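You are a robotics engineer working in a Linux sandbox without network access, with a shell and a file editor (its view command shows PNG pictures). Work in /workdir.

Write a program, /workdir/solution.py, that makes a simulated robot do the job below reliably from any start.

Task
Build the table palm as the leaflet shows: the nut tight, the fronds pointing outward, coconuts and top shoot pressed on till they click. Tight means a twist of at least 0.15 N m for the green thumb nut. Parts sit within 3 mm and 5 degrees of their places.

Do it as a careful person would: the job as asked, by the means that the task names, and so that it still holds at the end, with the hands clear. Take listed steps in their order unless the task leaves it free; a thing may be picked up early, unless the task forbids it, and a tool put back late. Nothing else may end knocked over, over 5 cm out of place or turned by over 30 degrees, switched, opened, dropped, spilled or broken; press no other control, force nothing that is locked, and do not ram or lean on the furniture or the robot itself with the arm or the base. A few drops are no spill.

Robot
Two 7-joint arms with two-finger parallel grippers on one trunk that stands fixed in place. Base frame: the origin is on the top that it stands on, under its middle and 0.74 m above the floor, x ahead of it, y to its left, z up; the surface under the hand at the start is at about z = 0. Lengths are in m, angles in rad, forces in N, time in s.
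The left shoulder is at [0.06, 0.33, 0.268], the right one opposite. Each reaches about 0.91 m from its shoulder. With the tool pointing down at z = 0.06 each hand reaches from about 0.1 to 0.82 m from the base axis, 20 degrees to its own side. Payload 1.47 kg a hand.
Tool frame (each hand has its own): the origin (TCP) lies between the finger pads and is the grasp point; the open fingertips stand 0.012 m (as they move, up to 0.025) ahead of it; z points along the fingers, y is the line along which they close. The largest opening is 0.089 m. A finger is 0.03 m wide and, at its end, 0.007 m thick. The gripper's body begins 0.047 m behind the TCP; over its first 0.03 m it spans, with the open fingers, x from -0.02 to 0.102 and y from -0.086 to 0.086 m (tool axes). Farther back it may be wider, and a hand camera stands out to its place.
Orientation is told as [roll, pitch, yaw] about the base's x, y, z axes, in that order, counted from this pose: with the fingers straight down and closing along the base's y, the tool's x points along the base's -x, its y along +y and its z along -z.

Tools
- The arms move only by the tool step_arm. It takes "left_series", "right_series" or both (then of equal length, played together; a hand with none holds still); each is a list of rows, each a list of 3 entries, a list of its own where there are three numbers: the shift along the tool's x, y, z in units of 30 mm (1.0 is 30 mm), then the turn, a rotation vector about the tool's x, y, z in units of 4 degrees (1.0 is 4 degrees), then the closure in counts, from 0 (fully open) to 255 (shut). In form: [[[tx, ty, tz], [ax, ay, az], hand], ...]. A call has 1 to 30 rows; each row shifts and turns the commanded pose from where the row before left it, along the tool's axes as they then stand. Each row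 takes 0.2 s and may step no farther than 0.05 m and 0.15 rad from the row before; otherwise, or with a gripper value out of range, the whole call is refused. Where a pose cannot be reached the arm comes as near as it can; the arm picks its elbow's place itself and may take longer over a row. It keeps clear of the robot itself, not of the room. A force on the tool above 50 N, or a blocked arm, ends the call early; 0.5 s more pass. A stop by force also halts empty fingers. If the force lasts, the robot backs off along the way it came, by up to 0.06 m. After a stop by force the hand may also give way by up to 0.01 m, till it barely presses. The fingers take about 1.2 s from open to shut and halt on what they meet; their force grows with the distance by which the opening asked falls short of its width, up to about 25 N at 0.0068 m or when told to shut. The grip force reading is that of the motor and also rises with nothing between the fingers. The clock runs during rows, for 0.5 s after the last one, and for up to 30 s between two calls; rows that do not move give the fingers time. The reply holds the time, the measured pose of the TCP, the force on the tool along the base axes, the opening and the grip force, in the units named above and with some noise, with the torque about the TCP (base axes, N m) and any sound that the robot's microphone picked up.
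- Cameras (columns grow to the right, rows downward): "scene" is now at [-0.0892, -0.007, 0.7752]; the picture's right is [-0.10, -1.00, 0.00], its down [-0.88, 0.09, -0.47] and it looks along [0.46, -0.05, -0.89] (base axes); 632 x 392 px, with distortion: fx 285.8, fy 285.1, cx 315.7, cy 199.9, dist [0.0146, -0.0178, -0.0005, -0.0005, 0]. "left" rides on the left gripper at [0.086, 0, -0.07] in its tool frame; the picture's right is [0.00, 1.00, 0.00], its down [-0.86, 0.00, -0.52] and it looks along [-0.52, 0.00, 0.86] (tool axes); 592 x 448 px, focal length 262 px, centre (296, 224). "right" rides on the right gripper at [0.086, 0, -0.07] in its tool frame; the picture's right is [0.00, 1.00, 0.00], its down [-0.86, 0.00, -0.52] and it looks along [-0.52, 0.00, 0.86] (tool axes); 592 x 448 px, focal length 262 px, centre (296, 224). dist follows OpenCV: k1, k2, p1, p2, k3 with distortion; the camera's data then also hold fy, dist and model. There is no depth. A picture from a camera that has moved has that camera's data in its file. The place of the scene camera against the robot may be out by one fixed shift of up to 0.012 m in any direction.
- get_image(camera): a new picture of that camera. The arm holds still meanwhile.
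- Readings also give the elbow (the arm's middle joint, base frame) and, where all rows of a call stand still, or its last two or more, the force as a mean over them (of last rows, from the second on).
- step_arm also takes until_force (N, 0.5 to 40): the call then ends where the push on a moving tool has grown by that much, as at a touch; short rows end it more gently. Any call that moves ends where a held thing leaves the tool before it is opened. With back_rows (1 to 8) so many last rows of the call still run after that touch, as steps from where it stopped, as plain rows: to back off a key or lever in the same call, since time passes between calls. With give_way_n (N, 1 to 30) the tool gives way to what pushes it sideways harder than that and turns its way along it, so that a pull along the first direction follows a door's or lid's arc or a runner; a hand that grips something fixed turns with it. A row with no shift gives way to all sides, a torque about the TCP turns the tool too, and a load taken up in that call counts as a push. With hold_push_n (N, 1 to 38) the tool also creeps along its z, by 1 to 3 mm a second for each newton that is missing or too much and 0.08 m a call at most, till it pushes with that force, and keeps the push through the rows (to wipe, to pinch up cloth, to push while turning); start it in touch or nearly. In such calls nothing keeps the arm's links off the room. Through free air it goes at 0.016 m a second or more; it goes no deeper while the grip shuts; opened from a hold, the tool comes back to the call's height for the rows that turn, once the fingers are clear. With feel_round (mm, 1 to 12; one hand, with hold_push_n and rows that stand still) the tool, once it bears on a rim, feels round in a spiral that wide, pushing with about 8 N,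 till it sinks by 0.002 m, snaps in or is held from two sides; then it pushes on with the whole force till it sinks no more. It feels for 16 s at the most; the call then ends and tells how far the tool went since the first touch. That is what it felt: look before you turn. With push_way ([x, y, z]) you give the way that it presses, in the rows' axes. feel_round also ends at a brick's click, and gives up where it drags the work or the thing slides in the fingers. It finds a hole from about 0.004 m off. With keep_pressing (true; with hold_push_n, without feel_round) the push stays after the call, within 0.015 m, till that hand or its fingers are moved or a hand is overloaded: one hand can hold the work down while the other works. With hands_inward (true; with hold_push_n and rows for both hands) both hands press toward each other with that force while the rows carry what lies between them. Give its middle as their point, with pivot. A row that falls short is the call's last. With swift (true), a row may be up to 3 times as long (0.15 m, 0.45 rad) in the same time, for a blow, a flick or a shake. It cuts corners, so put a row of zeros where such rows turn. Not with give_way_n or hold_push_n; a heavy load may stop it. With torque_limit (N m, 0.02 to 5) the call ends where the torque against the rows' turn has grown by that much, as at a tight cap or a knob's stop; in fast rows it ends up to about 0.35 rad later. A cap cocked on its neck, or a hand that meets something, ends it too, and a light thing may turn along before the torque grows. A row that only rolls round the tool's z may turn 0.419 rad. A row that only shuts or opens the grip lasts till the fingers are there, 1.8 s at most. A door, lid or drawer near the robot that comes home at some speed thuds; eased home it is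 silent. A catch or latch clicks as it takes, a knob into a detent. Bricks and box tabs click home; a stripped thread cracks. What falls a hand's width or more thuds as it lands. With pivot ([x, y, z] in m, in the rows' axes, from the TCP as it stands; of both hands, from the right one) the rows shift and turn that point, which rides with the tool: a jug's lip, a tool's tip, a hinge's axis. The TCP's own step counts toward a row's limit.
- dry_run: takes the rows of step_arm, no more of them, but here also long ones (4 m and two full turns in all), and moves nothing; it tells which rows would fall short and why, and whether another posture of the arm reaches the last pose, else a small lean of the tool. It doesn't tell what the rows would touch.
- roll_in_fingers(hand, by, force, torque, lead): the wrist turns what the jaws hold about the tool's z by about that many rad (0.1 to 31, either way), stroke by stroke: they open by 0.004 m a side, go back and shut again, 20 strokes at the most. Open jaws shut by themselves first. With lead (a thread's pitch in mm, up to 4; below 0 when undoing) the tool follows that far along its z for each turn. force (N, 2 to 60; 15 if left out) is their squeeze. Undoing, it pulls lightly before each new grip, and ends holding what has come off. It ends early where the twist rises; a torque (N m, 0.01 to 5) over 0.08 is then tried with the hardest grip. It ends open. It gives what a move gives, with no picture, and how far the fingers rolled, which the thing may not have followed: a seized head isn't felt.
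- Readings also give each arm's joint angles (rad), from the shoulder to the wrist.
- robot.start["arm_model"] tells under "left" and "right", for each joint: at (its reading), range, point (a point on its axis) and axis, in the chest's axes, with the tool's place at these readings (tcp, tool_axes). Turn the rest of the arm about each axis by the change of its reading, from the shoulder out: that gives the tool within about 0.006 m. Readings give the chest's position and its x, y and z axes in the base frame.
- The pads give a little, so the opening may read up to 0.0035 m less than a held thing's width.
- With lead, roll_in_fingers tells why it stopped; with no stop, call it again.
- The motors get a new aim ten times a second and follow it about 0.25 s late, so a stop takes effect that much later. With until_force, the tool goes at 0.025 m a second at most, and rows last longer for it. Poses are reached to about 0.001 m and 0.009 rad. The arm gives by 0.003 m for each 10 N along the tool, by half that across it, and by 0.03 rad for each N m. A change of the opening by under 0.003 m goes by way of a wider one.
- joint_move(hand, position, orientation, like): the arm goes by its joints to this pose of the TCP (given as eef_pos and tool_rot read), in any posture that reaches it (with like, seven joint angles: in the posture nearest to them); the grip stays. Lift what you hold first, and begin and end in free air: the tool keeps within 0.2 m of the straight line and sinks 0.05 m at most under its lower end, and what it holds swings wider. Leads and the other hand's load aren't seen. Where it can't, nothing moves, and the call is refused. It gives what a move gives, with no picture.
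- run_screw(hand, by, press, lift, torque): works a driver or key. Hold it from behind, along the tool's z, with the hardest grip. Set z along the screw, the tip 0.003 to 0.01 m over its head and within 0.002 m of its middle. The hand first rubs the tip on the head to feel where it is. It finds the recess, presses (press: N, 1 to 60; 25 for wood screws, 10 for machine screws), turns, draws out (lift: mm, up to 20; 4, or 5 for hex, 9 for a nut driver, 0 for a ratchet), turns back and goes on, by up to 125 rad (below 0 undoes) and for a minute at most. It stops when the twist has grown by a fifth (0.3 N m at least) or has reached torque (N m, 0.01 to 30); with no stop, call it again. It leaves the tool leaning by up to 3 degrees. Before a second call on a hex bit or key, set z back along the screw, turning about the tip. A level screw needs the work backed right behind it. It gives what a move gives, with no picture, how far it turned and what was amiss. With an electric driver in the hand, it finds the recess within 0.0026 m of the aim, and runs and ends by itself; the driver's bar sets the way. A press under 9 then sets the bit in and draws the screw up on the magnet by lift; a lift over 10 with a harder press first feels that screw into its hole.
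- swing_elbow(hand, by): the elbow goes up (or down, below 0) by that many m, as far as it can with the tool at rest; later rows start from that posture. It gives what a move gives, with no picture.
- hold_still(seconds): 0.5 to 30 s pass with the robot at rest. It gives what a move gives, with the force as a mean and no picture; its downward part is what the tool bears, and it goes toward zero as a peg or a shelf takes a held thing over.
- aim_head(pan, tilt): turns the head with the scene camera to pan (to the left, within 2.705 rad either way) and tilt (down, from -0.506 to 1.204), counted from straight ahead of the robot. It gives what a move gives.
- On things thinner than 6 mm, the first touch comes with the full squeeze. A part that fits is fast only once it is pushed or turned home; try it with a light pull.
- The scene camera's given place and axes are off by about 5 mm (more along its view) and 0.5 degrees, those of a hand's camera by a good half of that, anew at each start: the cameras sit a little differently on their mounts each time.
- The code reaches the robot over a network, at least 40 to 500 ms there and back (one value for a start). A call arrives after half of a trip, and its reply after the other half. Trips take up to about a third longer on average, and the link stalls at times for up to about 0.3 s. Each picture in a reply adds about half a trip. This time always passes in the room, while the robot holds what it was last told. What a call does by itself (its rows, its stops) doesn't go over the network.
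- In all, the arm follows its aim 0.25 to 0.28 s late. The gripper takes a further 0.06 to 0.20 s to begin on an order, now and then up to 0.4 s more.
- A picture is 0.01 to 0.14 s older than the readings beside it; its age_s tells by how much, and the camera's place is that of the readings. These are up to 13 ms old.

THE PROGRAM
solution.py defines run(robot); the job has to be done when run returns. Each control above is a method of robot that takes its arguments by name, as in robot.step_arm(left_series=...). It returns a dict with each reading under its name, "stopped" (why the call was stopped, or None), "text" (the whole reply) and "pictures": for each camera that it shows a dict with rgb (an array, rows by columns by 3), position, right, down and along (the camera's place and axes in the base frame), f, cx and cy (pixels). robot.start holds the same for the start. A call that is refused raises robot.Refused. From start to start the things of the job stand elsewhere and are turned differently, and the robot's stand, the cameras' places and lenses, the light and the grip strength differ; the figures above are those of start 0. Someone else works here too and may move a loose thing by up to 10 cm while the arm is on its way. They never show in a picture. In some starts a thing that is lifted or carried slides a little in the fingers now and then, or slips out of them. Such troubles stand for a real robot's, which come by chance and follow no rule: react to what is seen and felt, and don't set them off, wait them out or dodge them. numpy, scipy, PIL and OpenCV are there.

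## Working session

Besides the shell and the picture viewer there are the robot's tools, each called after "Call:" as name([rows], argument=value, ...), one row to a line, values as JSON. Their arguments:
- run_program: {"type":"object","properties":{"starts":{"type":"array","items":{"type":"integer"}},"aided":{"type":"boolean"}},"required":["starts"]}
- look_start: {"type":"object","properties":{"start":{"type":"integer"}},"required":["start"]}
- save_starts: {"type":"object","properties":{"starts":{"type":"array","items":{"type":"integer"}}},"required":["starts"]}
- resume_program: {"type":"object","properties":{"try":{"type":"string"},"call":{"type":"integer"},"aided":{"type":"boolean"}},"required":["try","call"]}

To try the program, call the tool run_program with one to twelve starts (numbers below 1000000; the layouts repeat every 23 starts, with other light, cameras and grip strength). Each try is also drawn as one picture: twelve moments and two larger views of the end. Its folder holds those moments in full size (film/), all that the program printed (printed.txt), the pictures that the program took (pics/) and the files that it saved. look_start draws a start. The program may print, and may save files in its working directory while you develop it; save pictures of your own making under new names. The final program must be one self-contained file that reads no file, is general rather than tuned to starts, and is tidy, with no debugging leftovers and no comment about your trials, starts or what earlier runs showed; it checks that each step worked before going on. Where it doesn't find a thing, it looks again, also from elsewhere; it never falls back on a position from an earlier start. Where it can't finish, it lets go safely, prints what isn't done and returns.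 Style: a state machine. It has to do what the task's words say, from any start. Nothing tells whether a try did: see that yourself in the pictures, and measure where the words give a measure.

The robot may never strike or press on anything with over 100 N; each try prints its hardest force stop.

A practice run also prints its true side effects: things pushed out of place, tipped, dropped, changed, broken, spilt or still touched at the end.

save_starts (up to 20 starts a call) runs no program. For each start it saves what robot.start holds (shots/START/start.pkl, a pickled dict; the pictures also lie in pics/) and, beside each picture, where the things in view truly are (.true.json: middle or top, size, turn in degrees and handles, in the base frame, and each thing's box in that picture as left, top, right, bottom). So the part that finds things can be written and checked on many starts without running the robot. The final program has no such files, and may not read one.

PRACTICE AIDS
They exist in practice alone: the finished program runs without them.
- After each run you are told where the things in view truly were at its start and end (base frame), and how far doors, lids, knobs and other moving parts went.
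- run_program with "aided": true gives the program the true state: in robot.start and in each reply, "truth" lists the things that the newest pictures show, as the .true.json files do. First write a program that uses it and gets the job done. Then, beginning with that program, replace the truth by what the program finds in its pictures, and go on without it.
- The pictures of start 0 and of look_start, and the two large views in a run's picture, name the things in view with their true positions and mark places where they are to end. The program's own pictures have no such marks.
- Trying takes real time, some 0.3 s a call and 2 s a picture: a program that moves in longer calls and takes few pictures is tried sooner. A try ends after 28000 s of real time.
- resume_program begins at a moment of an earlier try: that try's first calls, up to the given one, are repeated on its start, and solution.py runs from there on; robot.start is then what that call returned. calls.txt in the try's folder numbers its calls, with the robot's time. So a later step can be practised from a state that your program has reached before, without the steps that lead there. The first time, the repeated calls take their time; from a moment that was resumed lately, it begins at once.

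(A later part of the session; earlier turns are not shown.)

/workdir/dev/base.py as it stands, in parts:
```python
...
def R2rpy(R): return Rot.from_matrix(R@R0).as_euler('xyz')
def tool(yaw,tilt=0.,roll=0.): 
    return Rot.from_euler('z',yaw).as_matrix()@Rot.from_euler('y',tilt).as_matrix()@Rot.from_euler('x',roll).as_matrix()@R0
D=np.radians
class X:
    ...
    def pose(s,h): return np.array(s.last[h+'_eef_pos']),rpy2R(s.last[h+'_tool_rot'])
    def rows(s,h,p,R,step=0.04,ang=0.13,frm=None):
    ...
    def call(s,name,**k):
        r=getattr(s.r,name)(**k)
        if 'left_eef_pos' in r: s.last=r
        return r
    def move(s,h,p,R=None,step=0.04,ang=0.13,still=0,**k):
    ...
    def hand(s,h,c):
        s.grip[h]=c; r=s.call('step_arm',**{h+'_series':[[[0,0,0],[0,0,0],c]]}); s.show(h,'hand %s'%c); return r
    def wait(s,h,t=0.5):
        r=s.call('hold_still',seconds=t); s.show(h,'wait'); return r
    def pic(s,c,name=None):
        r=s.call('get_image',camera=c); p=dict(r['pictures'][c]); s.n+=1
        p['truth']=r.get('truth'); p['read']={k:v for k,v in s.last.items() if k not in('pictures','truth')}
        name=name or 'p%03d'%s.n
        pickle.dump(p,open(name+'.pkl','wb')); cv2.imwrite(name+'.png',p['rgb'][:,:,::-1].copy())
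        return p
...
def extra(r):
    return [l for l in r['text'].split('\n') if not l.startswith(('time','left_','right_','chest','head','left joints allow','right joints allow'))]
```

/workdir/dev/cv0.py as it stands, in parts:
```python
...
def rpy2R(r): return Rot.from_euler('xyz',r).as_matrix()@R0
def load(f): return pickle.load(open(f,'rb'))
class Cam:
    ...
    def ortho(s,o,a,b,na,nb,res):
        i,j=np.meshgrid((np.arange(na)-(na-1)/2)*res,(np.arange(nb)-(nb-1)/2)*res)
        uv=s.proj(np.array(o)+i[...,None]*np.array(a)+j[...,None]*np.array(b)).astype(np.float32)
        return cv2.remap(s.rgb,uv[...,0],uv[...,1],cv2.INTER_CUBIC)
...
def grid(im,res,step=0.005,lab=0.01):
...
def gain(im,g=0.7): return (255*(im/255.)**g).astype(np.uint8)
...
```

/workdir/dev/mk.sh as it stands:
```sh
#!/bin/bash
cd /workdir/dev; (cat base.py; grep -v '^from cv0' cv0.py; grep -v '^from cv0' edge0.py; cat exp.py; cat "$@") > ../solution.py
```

Call:
run_program(starts=[0])

```text
start 0: the program ran to its end; ended at 115 s after 86 calls; force stops 0; side effects: none; picture: runs/006_start0/film.png
truly, at the start (base frame, m): large trunk ring middle [0.396, -0.153, 0.008], turned -84.0 degrees; large trunk ring middle [0.305, -0.171, 0.008], turned -85.0 degrees; medium trunk ring middle [0.375, -0.461, 0.008], turned 152.0 degrees; medium trunk ring middle [0.432, -0.02, 0.008], turned -125.0 degrees; small trunk ring middle [0.217, 0.089, 0.008], turned -163.0 degrees; small trunk ring middle [0.332, -0.263, 0.008], turned -101.0 degrees; coconut collar middle [0.621, -0.314, 0.015], turned 69.0 degrees; palm crown middle [0.195, -0.416, 0.013], turned 34.0 degrees; palm frond middle [0.112, 0.132, 0.022], turned -1.0 degrees; palm frond middle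 [0.213, 0.299, 0.016], turned -142.0 degrees; palm frond middle [0.136, -0.002, 0.016], turned 93.0 degrees; palm frond middle [0.309, 0.207, 0.029], turned 85.0 degrees; palm frond middle [0.359, 0.203, 0.029], turned 85.0 degrees; palm frond middle [0.473, 0.296, 0.016], turned 8.0 degrees; small coconut middle [0.39, 0.084, 0.014], turned 152.0 degrees; small coconut middle [0.226, -0.232, 0.014], turned 74.0 degrees
truly, at the end (base frame, m): large trunk ring middle [0.312, 0.11, 0.008], turned -41.0 degrees; large trunk ring middle [0.45, -0.266, 0.022], turned -127.0 degrees; medium trunk ring middle [0.375, -0.461, 0.008], turned 152.0 degrees; medium trunk ring middle [0.432, -0.02, 0.008], turned -125.0 degrees; small trunk ring middle [0.217, 0.089, 0.008], turned -163.0 degrees; small trunk ring middle [0.332, -0.263, 0.008], turned -101.0 degrees; coconut collar middle [0.621, -0.314, 0.015], turned 69.0 degrees; palm crown middle [0.195, -0.416, 0.013], turned 34.0 degrees; palm frond middle [0.112, 0.132, 0.022], turned -1.0 degrees; palm frond middle [0.213, 0.299, 0.016], turned -142.0 degrees; palm frond middle [0.136, -0.002, 0.016], turned 93.0 degrees; palm frond middle [0.309, 0.207, 0.029], turned 85.0 degrees; palm frond middle [0.359, 0.203, 0.029], turned 85.0 degrees; palm frond middle [0.473, 0.296, 0.016], turned 8.0 degrees; small coconut middle [0.39, 0.084, 0.014], turned 152.0 degrees; small coconut middle [0.226, -0.232, 0.014], turned 74.0 degrees
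mm [0.  1.1 2.8] [-1. -3. -1.] F [-0.2, -0.4, -0.7] M [-0.02, -0.03, 0.03] gap 0.089 0.1  
 t 78.0 r [ 0.4017 -0.1576  0.1021] err mm [0.9 0.6 1.9] [-1. -5. -0.] F [0.1, -0.2, -0.5] M [0.0, 0.03, 0.03] gap 0.089 0.1  
ring [ 0.4175 -0.1658] 15 1.5
 t 79.9 r [ 0.4099 -0.1562  0.0692] err mm [1.3 1.1 0.6] [ 6. -6.  0.] F [-0.4, 0.7, -0.6] M [-0.01, 0.02, -0.01] gap 0.0635 0.1  
precise [[-1.3, -0.5, -0.5], [0.1, -0.5, 0.8], [0.4, 0.6, -0.3], [0.3, -0.2, -0.3], [-0.9, -0.4, -0.3]] [-2.  2.  2.]
hand 255 t 88.5 r [ 0.4097 -0.1557  0.0306] err mm [1.8 2.  2.3] [ 3. -6.  4.] F [0.7, 0.5, 5.0] M [0.04, -0.1, 0.01] gap 0.0474 24.2  
 t 90.0 r [ 0.4094 -0.1563  0.0874] err mm [ 0.8  1.  -1.2] [ 3. -3. -4.] F [0.1, -0.4, -0.3] M [0.01, 0.01, 0.0] gap 0.0474 24.8  
held 14 d mm [-2.5   2.3   1.41] rot [ 0.2 -0.5  1. ] res 1.74
 t 92.1 r [ 0.4083 -0.1582  0.2598] err mm [-0.3 -0.9  1.2] [ 4. -1. -5.] F [0.1, -0.4, -0.9] M [0.03, -0.01, 0.01] gap 0.0474 24.9  
 t 93.9 r [ 0.3098 -0.025   0.2591] err mm [-1.1  0.3 -0.5] [ 2. -4.  1.] F [0.2, 0.2, -0.2] M [0.01, 0.01, -0.02] gap 0.0474 24.3  
precise [[0.5, 1.2, 0.1], [0.2, -0.5, 0.1], [-0.9, -0.2, -0.9], [0.6, -0.2, 0.5], [-0.5, -0.2, -0.4]] [-3.  6.  0.]
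base [324.94 -32.58] 0.09
held 22 d mm [ 5.25 -0.82 -1.96] rot [-1.8 -0.4 -3.2] res 2.91
precise [[0.7, -0.2, -0.8], [-0.3, 0.0, 0.4], [-0.3, -0.1, 0.3], [-0.4, -0.1, -0.5], [0.4, -0.3, -0.6]] [-3.  6.  0.]
 t 108.9 r [ 0.308  -0.0255  0.2121] err mm [-0.   0.4  0.1] [ 2. -6. -0.] F [-0.8, -0.4, -0.1] M [-0.01, 0.02, 0.0] gap 0.0474 24.5  
   ring at [ -0.5   0.  195.6]
 t 110.2 r [ 0.308  -0.0254  0.2118] err mm [-0.   0.5  9.8] [ 3. -4. -0.] F [-1.5, 0.4, 0.7] M [-0.01, 0.03, -0.02] gap 0.0474 24.5 stopped in row 2 (right hand): the force on the tool changed by as much as was asked; the commanded pose now lies on the row's line, as far along as the tool got ["stopped in row 2 (right hand): the force on the tool changed by as much as was asked; the commanded pose now lies on the row's line, as far along as the tool got"]
   ring at [ -0.5   0.2 195.2]
hand 84 t 112.2 r [ 0.3091 -0.0256  0.2118] err mm [ 1.1 -0.2  0. ] [-1. -2.  0.] F [-0.1, -0.1, 0.6] M [0.02, 0.0, 0.0] gap 0.0594 0.0  ['heard: thud']
 t 113.5 r [ 0.3113 -0.0263  0.2601] err mm [ 0.4 -1.   0.5] [-2.  3.  1.] F [0.6, -0.7, -0.6] M [0.01, 0.02, 0.01] gap 0.0594 0.1  
hand 0 t 115.0 r [ 0.3114 -0.0263  0.2599] err mm [ 0.5 -1.   0.3] [-2.  3.  1.] F [0.7, 0.5, -0.7] M [0.0, -0.02, 0.01] gap 0.0887 0.1
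```

```bash
cd /workdir; d=$(ls -d runs/* | tail -1); echo $d; cut -c1-200 $d/printed.txt | grep -E "^(precise|ring|held|base|hand)" 
```

```text
runs/006_start0
precise [[-0.6, -1.8, -0.2], [0.8, 0.6, -0.1], [-0.2, 0.7, -0.1], [-0.4, -0.2, 0.9], [-0.0, 0.9, -0.2], [-0.0, -0.1, -0.1]] [-1. -2.  2.]
precise [[-0.2, -0.0, 1.6], [-0.5, -0.2, 0.6], [-0.3, -0.4, -1.7], [0.7, -0.4, -0.5], [-0.3, 0.8, -0.4], [-0.1, 0.7, 0.7], [0.5, -0.6, -0.3]] [-1. -2.  2.]
precise [[0.4, -0.8, -0.9], [0.5, 0.2, 0.2], [-0.6, 0.3, 0.2], [0.5, 0.3, 0.2], [0.4, 0.3, 0.2], [-0.5, 0.6, -0.6], [-0.0, -1.3, 0.6]] [-1. -2.  2.]
ring [ 0.3049 -0.1713] 12 5.3
precise [[0.6, 5.0, -0.7], [-0.4, -1.5, -0.1], [-0.2, -1.3, 0.3], [-0.1, -0.6, 0.5], [-0.0, -0.5, -0.4]] [-13.   4.   6.]
hand 255 t 46.0 r [ 0.3069 -0.1586  0.0283] err mm [ 0.2 -1.2 -0.3] [ 9. -2. -2.] F [-0.4, -4.9, 3.1] M [0.4, -0.11, 0.07] gap 0.0501 24.2  
held 16 d mm [-0.66  0.16 -0.87] rot [-1.2  0.3  0.1] res 0.08
precise [[0.3, -0.2, -12.1], [-0.8, -0.9, -0.6], [0.6, -0.1, 0.4], [-0.6, -0.2, -0.7], [-0.6, 0.9, 0.3]] [ 7. -5.  0.]
base [322.04 -31.49] 0.11
held 16 d mm [ 3.29  0.17 -2.04] rot [-2.4 -0.8  1.5] res 2.05
precise [[-1.0, -1.2, -0.5], [0.1, -0.4, 0.3], [-0.0, 0.8, -0.7], [-0.0, -0.3, 0.4], [-0.1, -0.4, -0.7]] [-3. -2. -1.]
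hand 84 t 71.6 r [ 0.3066 -0.0275  0.207 ] err mm [0.4 0.8 0.5] [ 2. -6. -5.] F [-0.4, 0.3, -0.2] M [0.0, 0.0, 0.02] gap 0.0595 0.1  
hand 0 t 74.5 r [ 0.3067 -0.0254  0.2578] err mm [-0.8  0.1  0.6] [ 3. -3. -4.] F [0.3, -0.4, -0.8] M [0.02, -0.01, 0.0] gap 0.089 0.1  
ring [ 0.4175 -0.1658] 15 1.5
precise [[-1.3, -0.5, -0.5], [0.1, -0.5, 0.8], [0.4, 0.6, -0.3], [0.3, -0.2, -0.3], [-0.9, -0.4, -0.3]] [-2.  2.  2.]
hand 255 t 88.5 r [ 0.4097 -0.1557  0.0306] err mm [1.8 2.  2.3] [ 3. -6.  4.] F [0.7, 0.5, 5.0] M [0.04, -0.1, 0.01] gap 0.0474 24.2  
held 14 d mm [-2.5   2.3   1.41] rot [ 0.2 -0.5  1. ] res 1.74
precise [[0.5, 1.2, 0.1], [0.2, -0.5, 0.1], [-0.9, -0.2, -0.9], [0.6, -0.2, 0.5], [-0.5, -0.2, -0.4]] [-3.  6.  0.]
base [324.94 -32.58] 0.09
held 22 d mm [ 5.25 -0.82 -1.96] rot [-1.8 -0.4 -3.2] res 2.91
precise [[0.7, -0.2, -0.8], [-0.3, 0.0, 0.4], [-0.3, -0.1, 0.3], [-0.4, -0.1, -0.5], [0.4, -0.3, -0.6]] [-3.  6.  0.]
hand 84 t 112.2 r [ 0.3091 -0.0256  0.2118] err mm [ 1.1 -0.2  0. ] [-1. -2.  0.] F [-0.1, -0.1, 0.6] M [0.02, 0.0, 0.0] gap 0.0594 0.0  ['heard: thud']
hand 0 t 115.0 r [ 0.3114 -0.0263  0.2599] err mm [ 0.5 -1.   0.3] [-2.  3.  1.] F [0.7, 0.5, -0.7] M [0.0, -0.02, 0.01] gap 0.0887 0.1  
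```

```bash
cd /workdir/runs/006_start0; cut -c1-230 printed.txt | sed -n 6,28p | sed 's/ M \[[^]]*\]//'; python3 -c "
import cv2,numpy as np
ims=[cv2.imread(k+'.png') for k in ['held0','hover0','down0','look1','hover1','down1']]
cv2.imwrite('/workdir/v/a.png',np.vstack([np.hstack(ims[i:i+3]) for i in (0,3)]))"
```

```text
 t 33.8 r [ 0.3049 -0.1706  0.1501] err mm [-0.1  0.4  0.1] [ 0.  1. -2.] F [-0.3, -0.3, -0.3] gap 0.0885 0.0  
 t 35.6 r [ 0.3044 -0.184   0.1007] err mm [-0.6 -0.5  0.5] [ 0.  1. -0.] F [-0.5, 0.0, 1.0] gap 0.0885 0.0  
ring [ 0.3049 -0.1713] 12 5.3
 t 37.6 r [ 0.3061 -0.1637  0.0677] err mm [-0.9 -4.6 -0.9] [23. -4. -4.] F [-1.6, -11.7, 3.7] gap 0.0641 0.0  
precise [[0.6, 5.0, -0.7], [-0.4, -1.5, -0.1], [-0.2, -1.3, 0.3], [-0.1, -0.6, 0.5], [-0.0, -0.5, -0.4]] [-13.   4.   6.]
hand 255 t 46.0 r [ 0.3069 -0.1586  0.0283] err mm [ 0.2 -1.2 -0.3] [ 9. -2. -2.] F [-0.4, -4.9, 3.1] gap 0.0501 24.2  
 t 47.6 r [ 0.307  -0.1594  0.089 ] err mm [ 0.  -0.3  0.4] [-9.  2. -2.] F [-2.0, -3.0, -2.8] gap 0.0497 24.3  
held 16 d mm [-0.66  0.16 -0.87] rot [-1.2  0.3  0.1] res 0.08
 t 49.7 r [ 0.3071 -0.1596  0.2578] err mm [ 0.1 -0.5 -0.8] [-2.  0. -4.] F [-0.1, 0.2, -0.5] gap 0.0497 23.8  
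 t 52.6 r [ 0.3082 -0.0243  0.2575] err mm [0.7 1.2 0.3] [-2.  1. -5.] F [0.5, 0.6, -0.1] gap 0.0487 0.0  
precise [[0.3, -0.2, -12.1], [-0.8, -0.9, -0.6], [0.6, -0.1, 0.4], [-0.6, -0.2, -0.7], [-0.6, 0.9, 0.3]] [ 7. -5.  0.]
base [322.04 -31.49] 0.11
held 16 d mm [ 3.29  0.17 -2.04] rot [-2.4 -0.8  1.5] res 2.05
precise [[-1.0, -1.2, -0.5], [0.1, -0.4, 0.3], [-0.0, 0.8, -0.7], [-0.0, -0.3, 0.4], [-0.1, -0.4, -0.7]] [-3. -2. -1.]
 t 67.5 r [ 0.3063 -0.0282  0.2109] err mm [0.8 0.1 1. ] [1. 3. 0.] F [-0.3, 0.0, -0.3] gap 0.0 19.5  
   ring at [ -0.2  -0.8 196.6]
 t 68.8 r [ 0.3062 -0.0283  0.2065] err mm [0.7 0.  6.6] [1. 3. 0.] F [-0.1, 0.6, 0.0] gap 0.0 19.4 stopped in row 2 (right hand): the force on the tool changed by as much as was asked; the commanded pose now 
   ring at [ -0.3  -0.9 192.2]
hand 84 t 71.6 r [ 0.3066 -0.0275  0.207 ] err mm [0.4 0.8 0.5] [ 2. -6. -5.] F [-0.4, 0.3, -0.2] gap 0.0595 0.1  
 t 73.0 r [ 0.3067 -0.0255  0.258 ] err mm [-0.8  0.   0.8] [ 3. -3. -4.] F [0.6, 0.1, -1.0] gap 0.0595 0.0  
hand 0 t 74.5 r [ 0.3067 -0.0254  0.2578] err mm [-0.8  0.1  0.6] [ 3. -3. -4.] F [0.3, -0.4, -0.8] gap 0.089 0.1  
 t 76.3 r [ 0.39   -0.1509  0.1528] err mm [0.  1.1 2.8] [-1. -3. -1.] F [-0.2, -0.4, -0.7] gap 0.089 0.1  
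 t 78.0 r [ 0.4017 -0.1576  0.1021] err mm [0.9 0.6 1.9] [-1. -5. -0.] F [0.1, -0.2, -0.5] gap 0.089 0.1  
```

View /workdir/v/a.png

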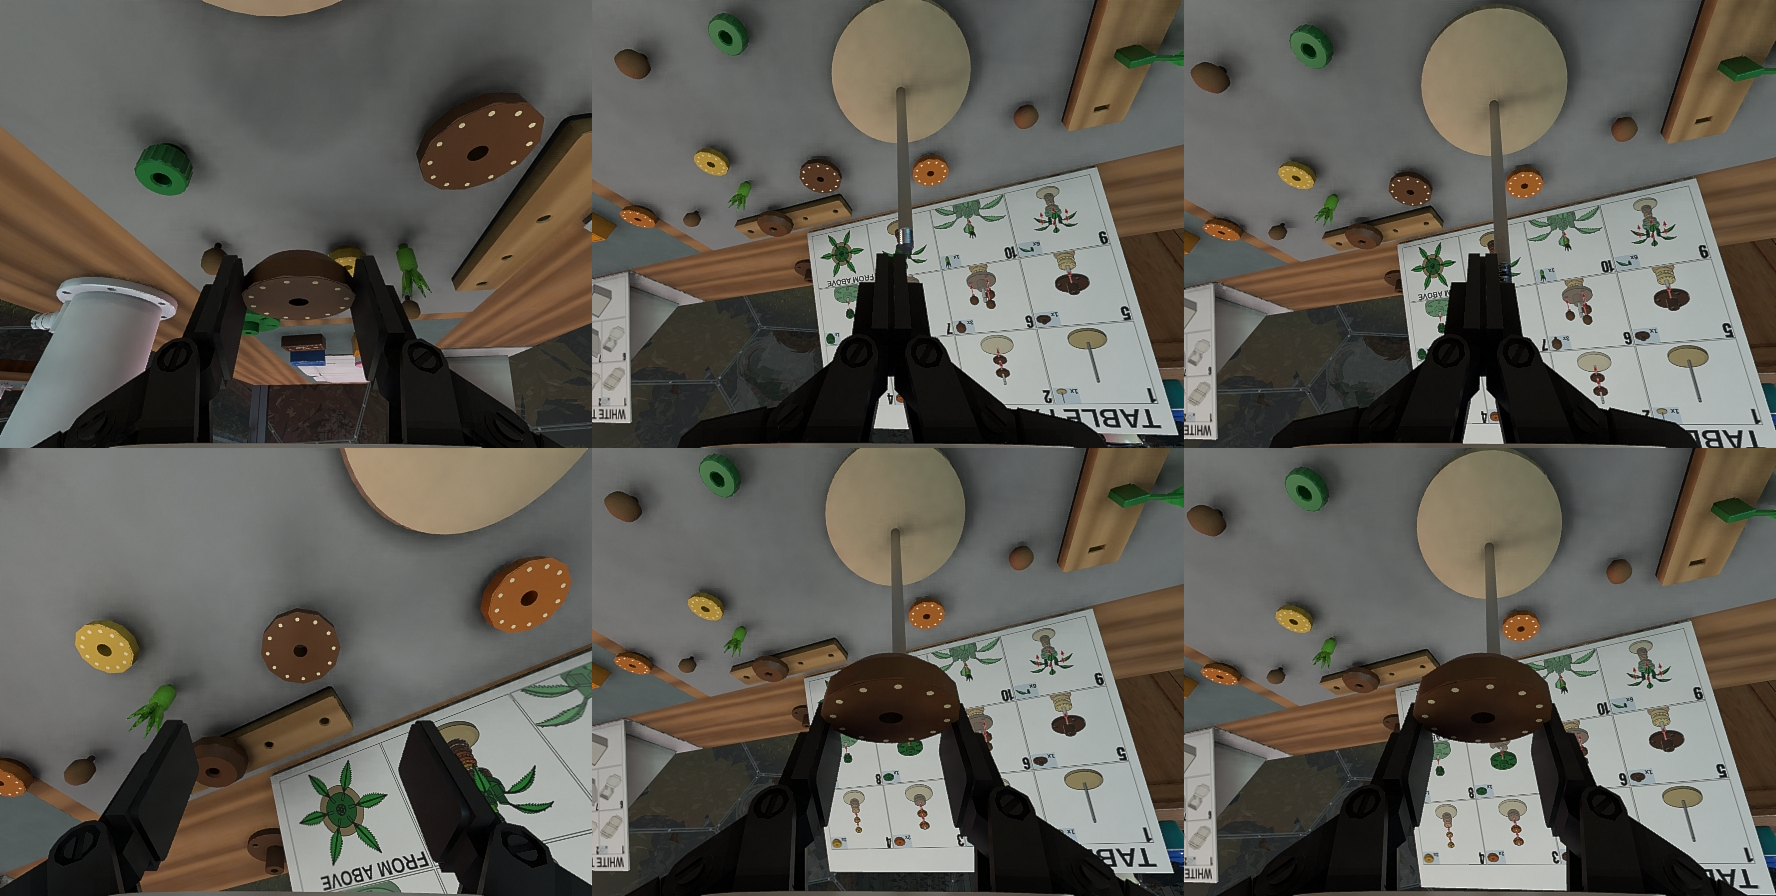

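```bash
cd /workdir/dev; cat > e4.py <<'E'
def run(robot):
    x=X(robot); h='right'; x.v=False
    x.move('left',[0.30,0.30,0.33],tool(D(20)))
    R=tool(D(-20)); p=np.array([0.33,-0.33,0.2]); x.move(h,p,R,still=3)
    def log(t):
        q,Q=x.pose(h); print(t,((x.cmd[h][0]-p)*1000).round(1),((q-p)*1000).round(1),(Rot.from_matrix(Q@R.T).as_rotvec()*1000).round(0),(np.array(x.last[h+'_joint angles'])*1000).round(0))
    for i in range(3): x.move(h,p,R,still=1); log('same')
    for i in list(range(1,12))+list(range(10,2,-1)): x.move(h,p+[.0002*i,0,0],R,still=1); log('x')
    for i in range(8): x.move(h,p+[0,0,-.001*i],R,still=1,until_force=10); log('zf')
    for i in range(3):
        x.move(h,p+[0,0,.02],R); x.move(h,p,R,still=2); log('again')
    for i in range(3):
        x.move(h,p+[0,0,.02],R); x.move(h,p,R,step=.002,still=2); log('slow')
    for i in range(2):
        x.move(h,p,R,still=2,give_way_n=10); log('give')
    # side view of the left gripper
    x.move('left',[0.32,0.12,0.30],tool(D(180-1)),still=2) if 0 else None
    x.move('left',[0.33,0.12,0.30],tool(0),still=2)
    x.hand('left',130)
    x.move(h,[0.33,-0.25,0.3],tool(D(0)))
    x.move(h,[0.33,-0.2,0.3],tool(D(45)) if 0 else tool(D(15)))
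    r=x.call('joint_move',hand=h,position=[.33,-.16,.33],orientation=R2rpy(tool(D(90),D(-50))).tolist()); print(r['text']); x.cmd[h]=x.pose(h); x.wait(h)
    x.pic(h,'side0')
    x.move('left',[0.33,0.12,0.30],tool(D(90)),still=2); x.hand('left',0); x.pic(h,'side1')
    x.hand('left',200); x.pic(h,'side2'); x.pic('scene')
E
./mk.sh e4.py
```

```text
(no output)
```

Call:
run_program(starts=[0])

```text
start 0: the program ran to its end; ended at 83 s after 59 calls; force stops 0; side effects: none; picture: runs/007_start0/film.png
truly, at the start (base frame, m): large trunk ring middle [0.396, -0.153, 0.008], turned -84.0 degrees; large trunk ring middle [0.305, -0.171, 0.008], turned -85.0 degrees; medium trunk ring middle [0.375, -0.461, 0.008], turned 152.0 degrees; medium trunk ring middle [0.432, -0.02, 0.008], turned -125.0 degrees; small trunk ring middle [0.217, 0.089, 0.008], turned -163.0 degrees; small trunk ring middle [0.332, -0.263, 0.008], turned -101.0 degrees; coconut collar middle [0.621, -0.314, 0.015], turned 69.0 degrees; palm crown middle [0.195, -0.416, 0.013], turned 34.0 degrees; palm frond middle [0.112, 0.132, 0.022], turned -1.0 degrees; palm frond middle [0.213, 0.299, 0.016], turned -142.0 degrees; palm frond middle [0.136, -0.002, 0.016], turned 93.0 degrees; palm frond middle [0.309, 0.207, 0.029], turned 85.0 degrees; palm frond middle [0.359, 0.203, 0.029], turned 85.0 degrees; palm frond middle [0.473, 0.296, 0.016], turned 8.0 degrees; small coconut middle [0.39, 0.084, 0.014], turned 152.0 degrees; small coconut middle [0.226, -0.232, 0.014], turned 74.0 degrees
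truly, at the end (base frame, m): large trunk ring middle [0.396, -0.153, 0.008], turned -84.0 degrees; large trunk ring middle [0.305, -0.171, 0.008], turned -85.0 degrees; medium trunk ring middle [0.375, -0.461, 0.008], turned 152.0 degrees; medium trunk ring middle [0.432, -0.02, 0.008], turned -125.0 degrees; small trunk ring middle [0.217, 0.089, 0.008], turned -163.0 degrees; small trunk ring middle [0.332, -0.263, 0.008], turned -101.0 degrees; coconut collar middle [0.621, -0.314, 0.015], turned 69.0 degrees; palm frond middle [0.112, 0.132, 0.022], turned -1.0 degrees; palm frond middle [0.213, 0.299, 0.016], turned -142.0 degrees; palm frond middle [0.136, -0.002, 0.016], turned 93.0 degrees; palm frond middle [0.309, 0.207, 0.029], turned 85.0 degrees; palm frond middle [0.359, 0.203, 0.029], turned 85.0 degrees; palm frond middle [0.473, 0.296, 0.016], turned 8.0 degrees; small coconut middle [0.39, 0.084, 0.014], turned 152.0 degrees; small coconut middle [0.226, -0.232, 0.014], turned 74.0 degrees; small coconut middle [0.402, -0.38, 0.014], turned -80.0 degrees
35.  -995.  -778.  2677.  -646.  1351. -2185.]
zf [ 0.  0. -4.] [-0.1  0.6 -4.1] [1. 4. 0.] [  935.  -995.  -780.  2681.  -648.  1347. -2185.]
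zf [ 0.  0. -5.] [ 0.9  0.6 -5.3] [1. 4. 0.] [  937.  -990.  -785.  2679.  -649.  1342. -2185.]
zf [ 0.  0. -6.] [-0.1  0.6 -6.3] [1. 4. 0.] [  934.  -993.  -785.  2684.  -651.  1340. -2185.]
zf [ 0.  0. -7.] [-0.1  0.6 -6.3] [1. 4. 0.] [  934.  -993.  -785.  2684.  -651.  1340. -2185.]
again [0. 0. 0.] [-0.7  0.6  0.2] [0. 0. 0.] [  929.  -997.  -764.  2676.  -637.  1356. -2189.]
again [0. 0. 0.] [-0.8  0.8  0.5] [ 2. -1.  0.] [  923.  -993.  -761.  2676.  -634.  1353. -2192.]
again [0. 0. 0.] [-0.1  2.1  1.3] [0. 0. 0.] [  935.  -997.  -766.  2670.  -637.  1358. -2183.]
slow [0. 0. 0.] [-0.9  0.7  0.2] [ 2. -1.  0.] [  929.  -995.  -764.  2676.  -637.  1354. -2189.]
slow [0. 0. 0.] [ 0.2 -0.4 -0.4] [ 2. -1.  0.] [  923.  -990.  -766.  2674.  -635.  1349. -2194.]
slow [0. 0. 0.] [ 0.   0.7 -0.2] [ 2. -1.  0.] [  932.  -997.  -770.  2674.  -641.  1354. -2187.]
give [0. 0. 0.] [ 0.   0.8 -0.1] [ 2. -1.  0.] [  932.  -997.  -770.  2674.  -641.  1354. -2187.]
give [0. 0. 0.] [ 0.   0.8 -0.1] [ 2. -1.  0.] [  932.  -997.  -770.  2674.  -641.  1354. -2187.]
hand 130 t 64.9 l [0.3291 0.1202 0.301 ] err mm [-0.9  0.2  1. ] [-0.  2.  2.] F [0.2, -0.5, 0.4] M [0.0, 0.0, 0.02] gap 0.0436 0.1  
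time: 72.9
left_eef_pos: [0.3292, 0.1202, 0.301]
left_tool_rot: [0.0, 0.002, 0.002]
left_ft_force: [-0.3, 0.4, 0.1]
left_moment: [0.0, -0.04, 0.0]
left_finger_gap: 0.0436
left_gripper_force: 0.0
left_joint angles: [0.511, -0.471, 0.12, 2.276, 0.056, 1.337, -2.532]
left_elbow: [-0.0184, 0.3695, 0.5512]
right_eef_pos: [0.3301, -0.1604, 0.3297]
right_tool_rot: [-0.003, -0.875, 1.574]
right_ft_force: [0.6, 0.0, -0.5]
right_moment: [0.01, 0.01, -0.04]
right_finger_gap: 0.0885
right_gripper_force: 0.0
right_joint angles: [-0.379, -0.742, 0.232, 2.552, 1.0, 1.593, 1.22]
right_elbow: [-0.0833, -0.26, 0.5194]
chest position: [0.0001, 0.0001, 0.268]
chest axes: [[1.0, 0.0, 0.0], [0.0, 1.0, 0.0], [0.0, 0.0, 1.0]]
head pan, tilt: [-0.099, 1.087]
wait t 74.1 r [ 0.33   -0.1603  0.3296] err mm [-0.1  0.1 -0.1] [-1.  1. -0.] F [0.1, -0.4, -0.1] M [-0.02, 0.0, -0.02] gap 0.0885 0.1  
hand 0 t 79.9 l [0.331  0.1201 0.2995] err mm [ 1.   0.1 -0.5] [-2.  3. -2.] F [-1.0, -0.1, 0.7] M [0.0, -0.02, -0.05] gap 0.0889 0.1  
hand 200 t 82.4 l [0.331  0.12   0.2994] err mm [ 1.   0.  -0.6] [-2.  3. -2.] F [-0.3, 0.3, 0.2] M [-0.02, 0.0, -0.03] gap 0.0187 0.1
```

```bash
cd /workdir; d=$(ls -d runs/* | tail -1); echo $d; cut -c1-200 $d/printed.txt | head -42 
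```

```text
runs/007_start0
same [0. 0. 0.] [1.4 2.1 0.7] [1. 4. 0.] [  932.  -981.  -766.  2667.  -630.  1349. -2192.]
same [0. 0. 0.] [1.4 2.1 0.7] [1. 4. 0.] [  932.  -981.  -766.  2667.  -630.  1349. -2192.]
same [0. 0. 0.] [1.4 2.1 0.7] [1. 4. 0.] [  932.  -981.  -766.  2667.  -630.  1349. -2192.]
x [0.2 0.  0. ] [1.6 0.9 0.7] [1. 4. 0.] [  930.  -983.  -768.  2667.  -632.  1349. -2194.]
x [0.4 0.  0. ] [1.6 1.  0.7] [1. 4. 0.] [  930.  -983.  -768.  2667.  -632.  1349. -2194.]
x [0.6 0.  0. ] [1.6 1.  0.7] [1. 4. 0.] [  930.  -983.  -768.  2667.  -632.  1349. -2194.]
x [0.8 0.  0. ] [ 1.2  0.9 -0.6] [3. 1. 0.] [  941.  -993.  -777.  2669.  -642.  1354. -2185.]
x [1. 0. 0.] [ 1.3  0.8 -0.6] [3. 1. 0.] [  941.  -991.  -777.  2669.  -642.  1354. -2185.]
x [1.2 0.  0. ] [ 2.4  0.7 -0.6] [1. 4. 0.] [  944.  -988.  -780.  2665.  -642.  1353. -2185.]
x [1.4 0.  0. ] [ 2.4  0.7 -0.6] [1. 4. 0.] [  944.  -988.  -780.  2665.  -642.  1353. -2185.]
x [1.6 0.  0. ] [2.3 0.8 0.5] [1. 4. 0.] [  944.  -988.  -778.  2663.  -641.  1356. -2185.]
x [1.8 0.  0. ] [2.3 0.8 0.4] [1. 4. 0.] [  944.  -988.  -778.  2663.  -641.  1356. -2185.]
x [2. 0. 0.] [2.3 0.8 0.4] [1. 4. 0.] [  944.  -988.  -778.  2663.  -641.  1356. -2185.]
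x [2.2 0.  0. ] [2.3 0.8 0.4] [1. 4. 0.] [  944.  -988.  -778.  2663.  -641.  1356. -2185.]
x [2. 0. 0.] [2.3 0.8 0.4] [1. 4. 0.] [  944.  -988.  -778.  2663.  -641.  1356. -2185.]
x [1.8 0.  0. ] [2.3 0.8 0.4] [1. 4. 0.] [  944.  -988.  -778.  2663.  -641.  1356. -2185.]
x [1.6 0.  0. ] [1.8 0.3 0.5] [1. 4. 0.] [  941.  -991.  -777.  2665.  -641.  1358. -2187.]
x [1.4 0.  0. ] [1.9 0.3 0.5] [1. 4. 0.] [  941.  -991.  -777.  2665.  -641.  1358. -2187.]
x [1.2 0.  0. ] [1.9 0.3 0.5] [1. 4. 0.] [  941.  -991.  -777.  2665.  -641.  1358. -2187.]
x [1. 0. 0.] [0.6 0.5 0.3] [1. 4. 0.] [  939.  -995.  -775.  2669.  -641.  1360. -2187.]
x [0.8 0.  0. ] [0.6 0.5 0.3] [1. 4. 0.] [  939.  -995.  -775.  2669.  -641.  1360. -2187.]
x [0.6 0.  0. ] [0.6 0.5 0.3] [1. 4. 0.] [  939.  -995.  -775.  2669.  -641.  1360. -2187.]
zf [0. 0. 0.] [0.6 0.5 0.3] [1. 4. 0.] [  939.  -995.  -775.  2669.  -641.  1360. -2187.]
zf [ 0.  0. -1.] [ 0.7  0.5 -0.7] [1. 4. 0.] [  939.  -993.  -777.  2670.  -642.  1356. -2185.]
zf [ 0.  0. -2.] [-0.2  0.7 -2.1] [1. 4. 0.] [  935.  -995.  -777.  2676.  -644.  1353. -2185.]
zf [ 0.  0. -3.] [-0.1  0.6 -3.2] [1. 4. 0.] [  935.  -995.  -778.  2677.  -646.  1351. -2185.]
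zf [ 0.  0. -4.] [-0.1  0.6 -4.1] [1. 4. 0.] [  935.  -995.  -780.  2681.  -648.  1347. -2185.]
zf [ 0.  0. -5.] [ 0.9  0.6 -5.3] [1. 4. 0.] [  937.  -990.  -785.  2679.  -649.  1342. -2185.]
zf [ 0.  0. -6.] [-0.1  0.6 -6.3] [1. 4. 0.] [  934.  -993.  -785.  2684.  -651.  1340. -2185.]
zf [ 0.  0. -7.] [-0.1  0.6 -6.3] [1. 4. 0.] [  934.  -993.  -785.  2684.  -651.  1340. -2185.]
again [0. 0. 0.] [-0.7  0.6  0.2] [0. 0. 0.] [  929.  -997.  -764.  2676.  -637.  1356. -2189.]
again [0. 0. 0.] [-0.8  0.8  0.5] [ 2. -1.  0.] [  923.  -993.  -761.  2676.  -634.  1353. -2192.]
again [0. 0. 0.] [-0.1  2.1  1.3] [0. 0. 0.] [  935.  -997.  -766.  2670.  -637.  1358. -2183.]
slow [0. 0. 0.] [-0.9  0.7  0.2] [ 2. -1.  0.] [  929.  -995.  -764.  2676.  -637.  1354. -2189.]
slow [0. 0. 0.] [ 0.2 -0.4 -0.4] [ 2. -1.  0.] [  923.  -990.  -766.  2674.  -635.  1349. -2194.]
slow [0. 0. 0.] [ 0.   0.7 -0.2] [ 2. -1.  0.] [  932.  -997.  -770.  2674.  -641.  1354. -2187.]
give [0. 0. 0.] [ 0.   0.8 -0.1] [ 2. -1.  0.] [  932.  -997.  -770.  2674.  -641.  1354. -2187.]
give [0. 0. 0.] [ 0.   0.8 -0.1] [ 2. -1.  0.] [  932.  -997.  -770.  2674.  -641.  1354. -2187.]
hand 130 t 64.9 l [0.3291 0.1202 0.301 ] err mm [-0.9  0.2  1. ] [-0.  2.  2.] F [0.2, -0.5, 0.4] M [0.0, 0.0, 0.02] gap 0.0436 0.1  
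time: 72.9
left_eef_pos: [0.3292, 0.1202, 0.301]
left_tool_rot: [0.0, 0.002, 0.002]
```

```bash
cd /workdir/dev; cat > t5.py <<'E'
from cv0 import *
d='../runs/007_start0/'; corr=np.load('corr0r.npy'); out=[]
for n,ax in (('side0',0),('side1',1),('side2',1)):
    p=load(d+n+'.pkl'); c=Cam(p,corr); r=p['read']; R=rpy2R(r['left_tool_rot']); t=np.array(r['left_eef_pos'])
    res=.00045; out.append(grid(gain(c.ortho(t+R@[0.02*(ax==0),0,-.11],R[:,ax],R[:,2],560,660,res)),res,.01,.02))
cv2.imwrite('../v/a.png',np.hstack(out))
E
python3 t5.py
```

```text
(no output)
```

View /workdir/v/a.png

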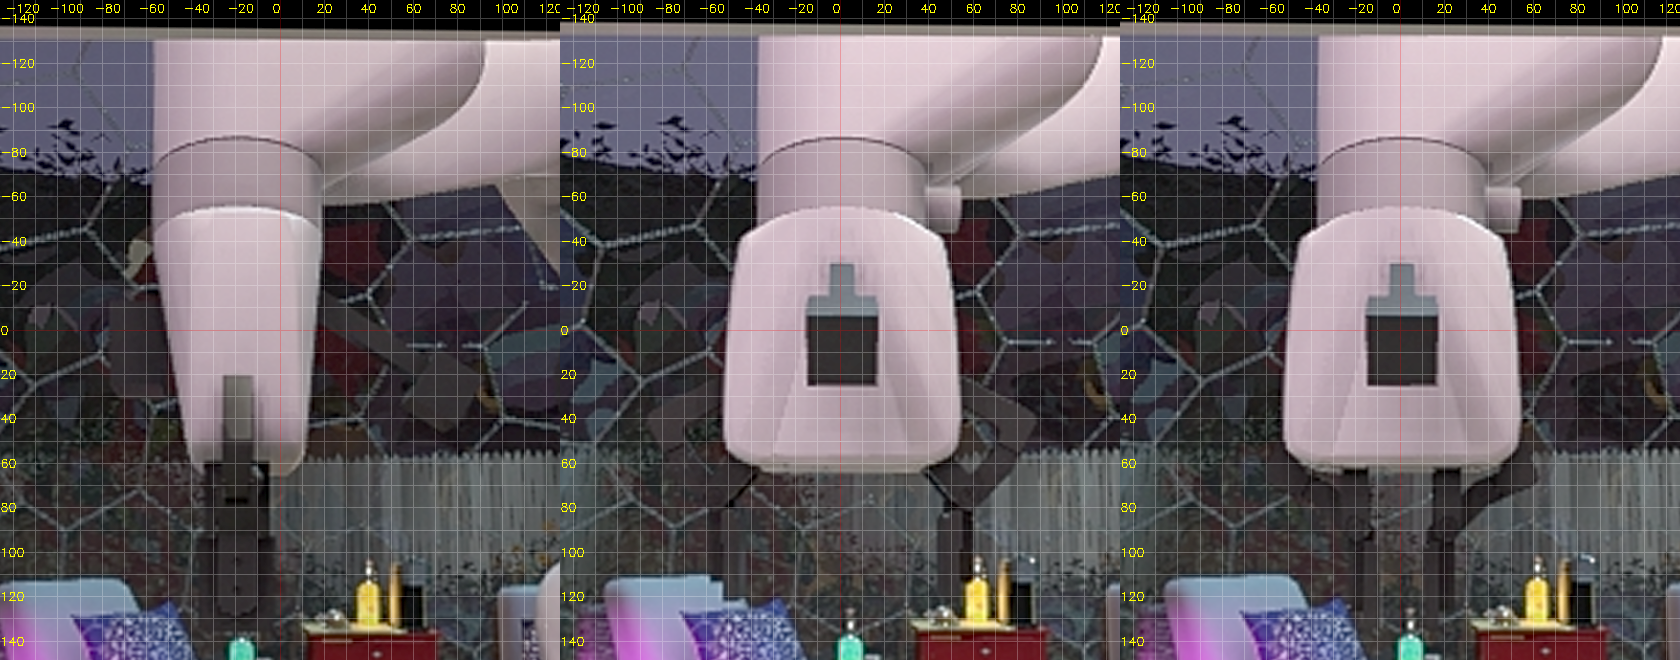

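```bash
cd /workdir/dev; cat > e5.py <<'E'
SH={'left':np.array([.06,.33]),'right':np.array([.06,-.33])}
def cyl_rows(x,h,goal,n):
    """goal: r, az, z, rel yaw (camera outward = 0), tilt"""
    p,R=x.cmd[h]; d=p[:2]-SH[h]; r=np.hypot(*d); az=np.arctan2(d[1],d[0])
    cur=x.st.get(h)
    if cur is None:
        q7=x.last[h+'_joint angles'][6]; yaw=R2rpy(R)[2]; rel=(yaw-az)%(2*np.pi)-np.pi
        ex=q7*(1 if h=='left' else -1); rel+=2*np.pi*round((ex-rel)/2/np.pi)
        cur=np.array([r,az,p[2],rel,0])
    goal=np.array(goal,float); rows=[]; prev=x.cmd[h]
    if n is None: return cur
    for i in range(1,n+1):
        c=cur+(goal-cur)*i/n; P=np.r_[SH[h]+c[0]*np.array([np.cos(c[1]),np.sin(c[1])]),c[2]]; Q=tool(c[1]+np.pi+c[3],c[4])
        rows+=x.rows(h,P,Q,.049,.149,frm=prev); prev=(P,Q)
    x.cmd[h]=prev; x.st[h]=goal; return rows
def both(x,gl,gr,n):
    a=cyl_rows(x,'left',gl,n); b=cyl_rows(x,'right',gr,n); k=max(len(a),len(b))+1; z=[[0,0,0],[0,0,0],0]
    a+=[z]*(k-len(a)); b+=[z]*(k-len(b))
    for i in range(0,k,30):
        q0=x.last; r=x.call('step_arm',left_series=a[i:i+30],right_series=b[i:i+30]); x.log.append((q0,a[i:i+30],b[i:i+30],r))
        if extra(r): print(extra(r))
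    print(r['time'],r['left_joint angles'],r['right_joint angles'])
def run(robot):
    x=X(robot); x.st={}; x.log=[]
    c={h:cyl_rows(x,h,[0]*5,None) for h in SH}
    for h in c: c[h][2]=.37; c[h][0]=.4
    both(x,c['left'],c['right'],4)
    both(x,[.36,D(-35),.37,0,D(10)],[.40,D(-55),.37,0,D(10)],26)
    k=0
    for gl,gr,n in [(None,None,0),([.36,D(20),.37,0,D(10)],[.36,D(-10),.37,0,D(10)],10),([.36,D(80),.37,0,D(10)],[.36,D(55),.37,0,D(10)],10),
                  ([.56,D(60),.37,0,D(30)],[.56,D(40),.37,0,D(30)],8),([.56,D(10),.37,0,D(30)],[.56,D(0),.37,0,D(30)],12),([.56,D(-30),.37,0,D(30)],[.45,D(-55),.37,0,D(30)],12),
                  ([.30,D(-85),.37,0,D(10)],[.45,D(-55),.37,0,D(30)],12),([.42,D(60),.42,0,0],[.42,D(-60),.42,0,0],24)]:
        if gl: both(x,gl,gr,n)
        if k<7: x.pic('left','L%d'%k)
        if k<6: x.pic('right','R%d'%k)
        k+=1
    x.pic('scene','S')
    pickle.dump([[{k:v for k,v in e.items() if k!='pictures'} if isinstance(e,dict) else e for e in l] for l in x.log],open('log.pkl','wb'))
E
./mk.sh e5.py
```

```text
(no output)
```

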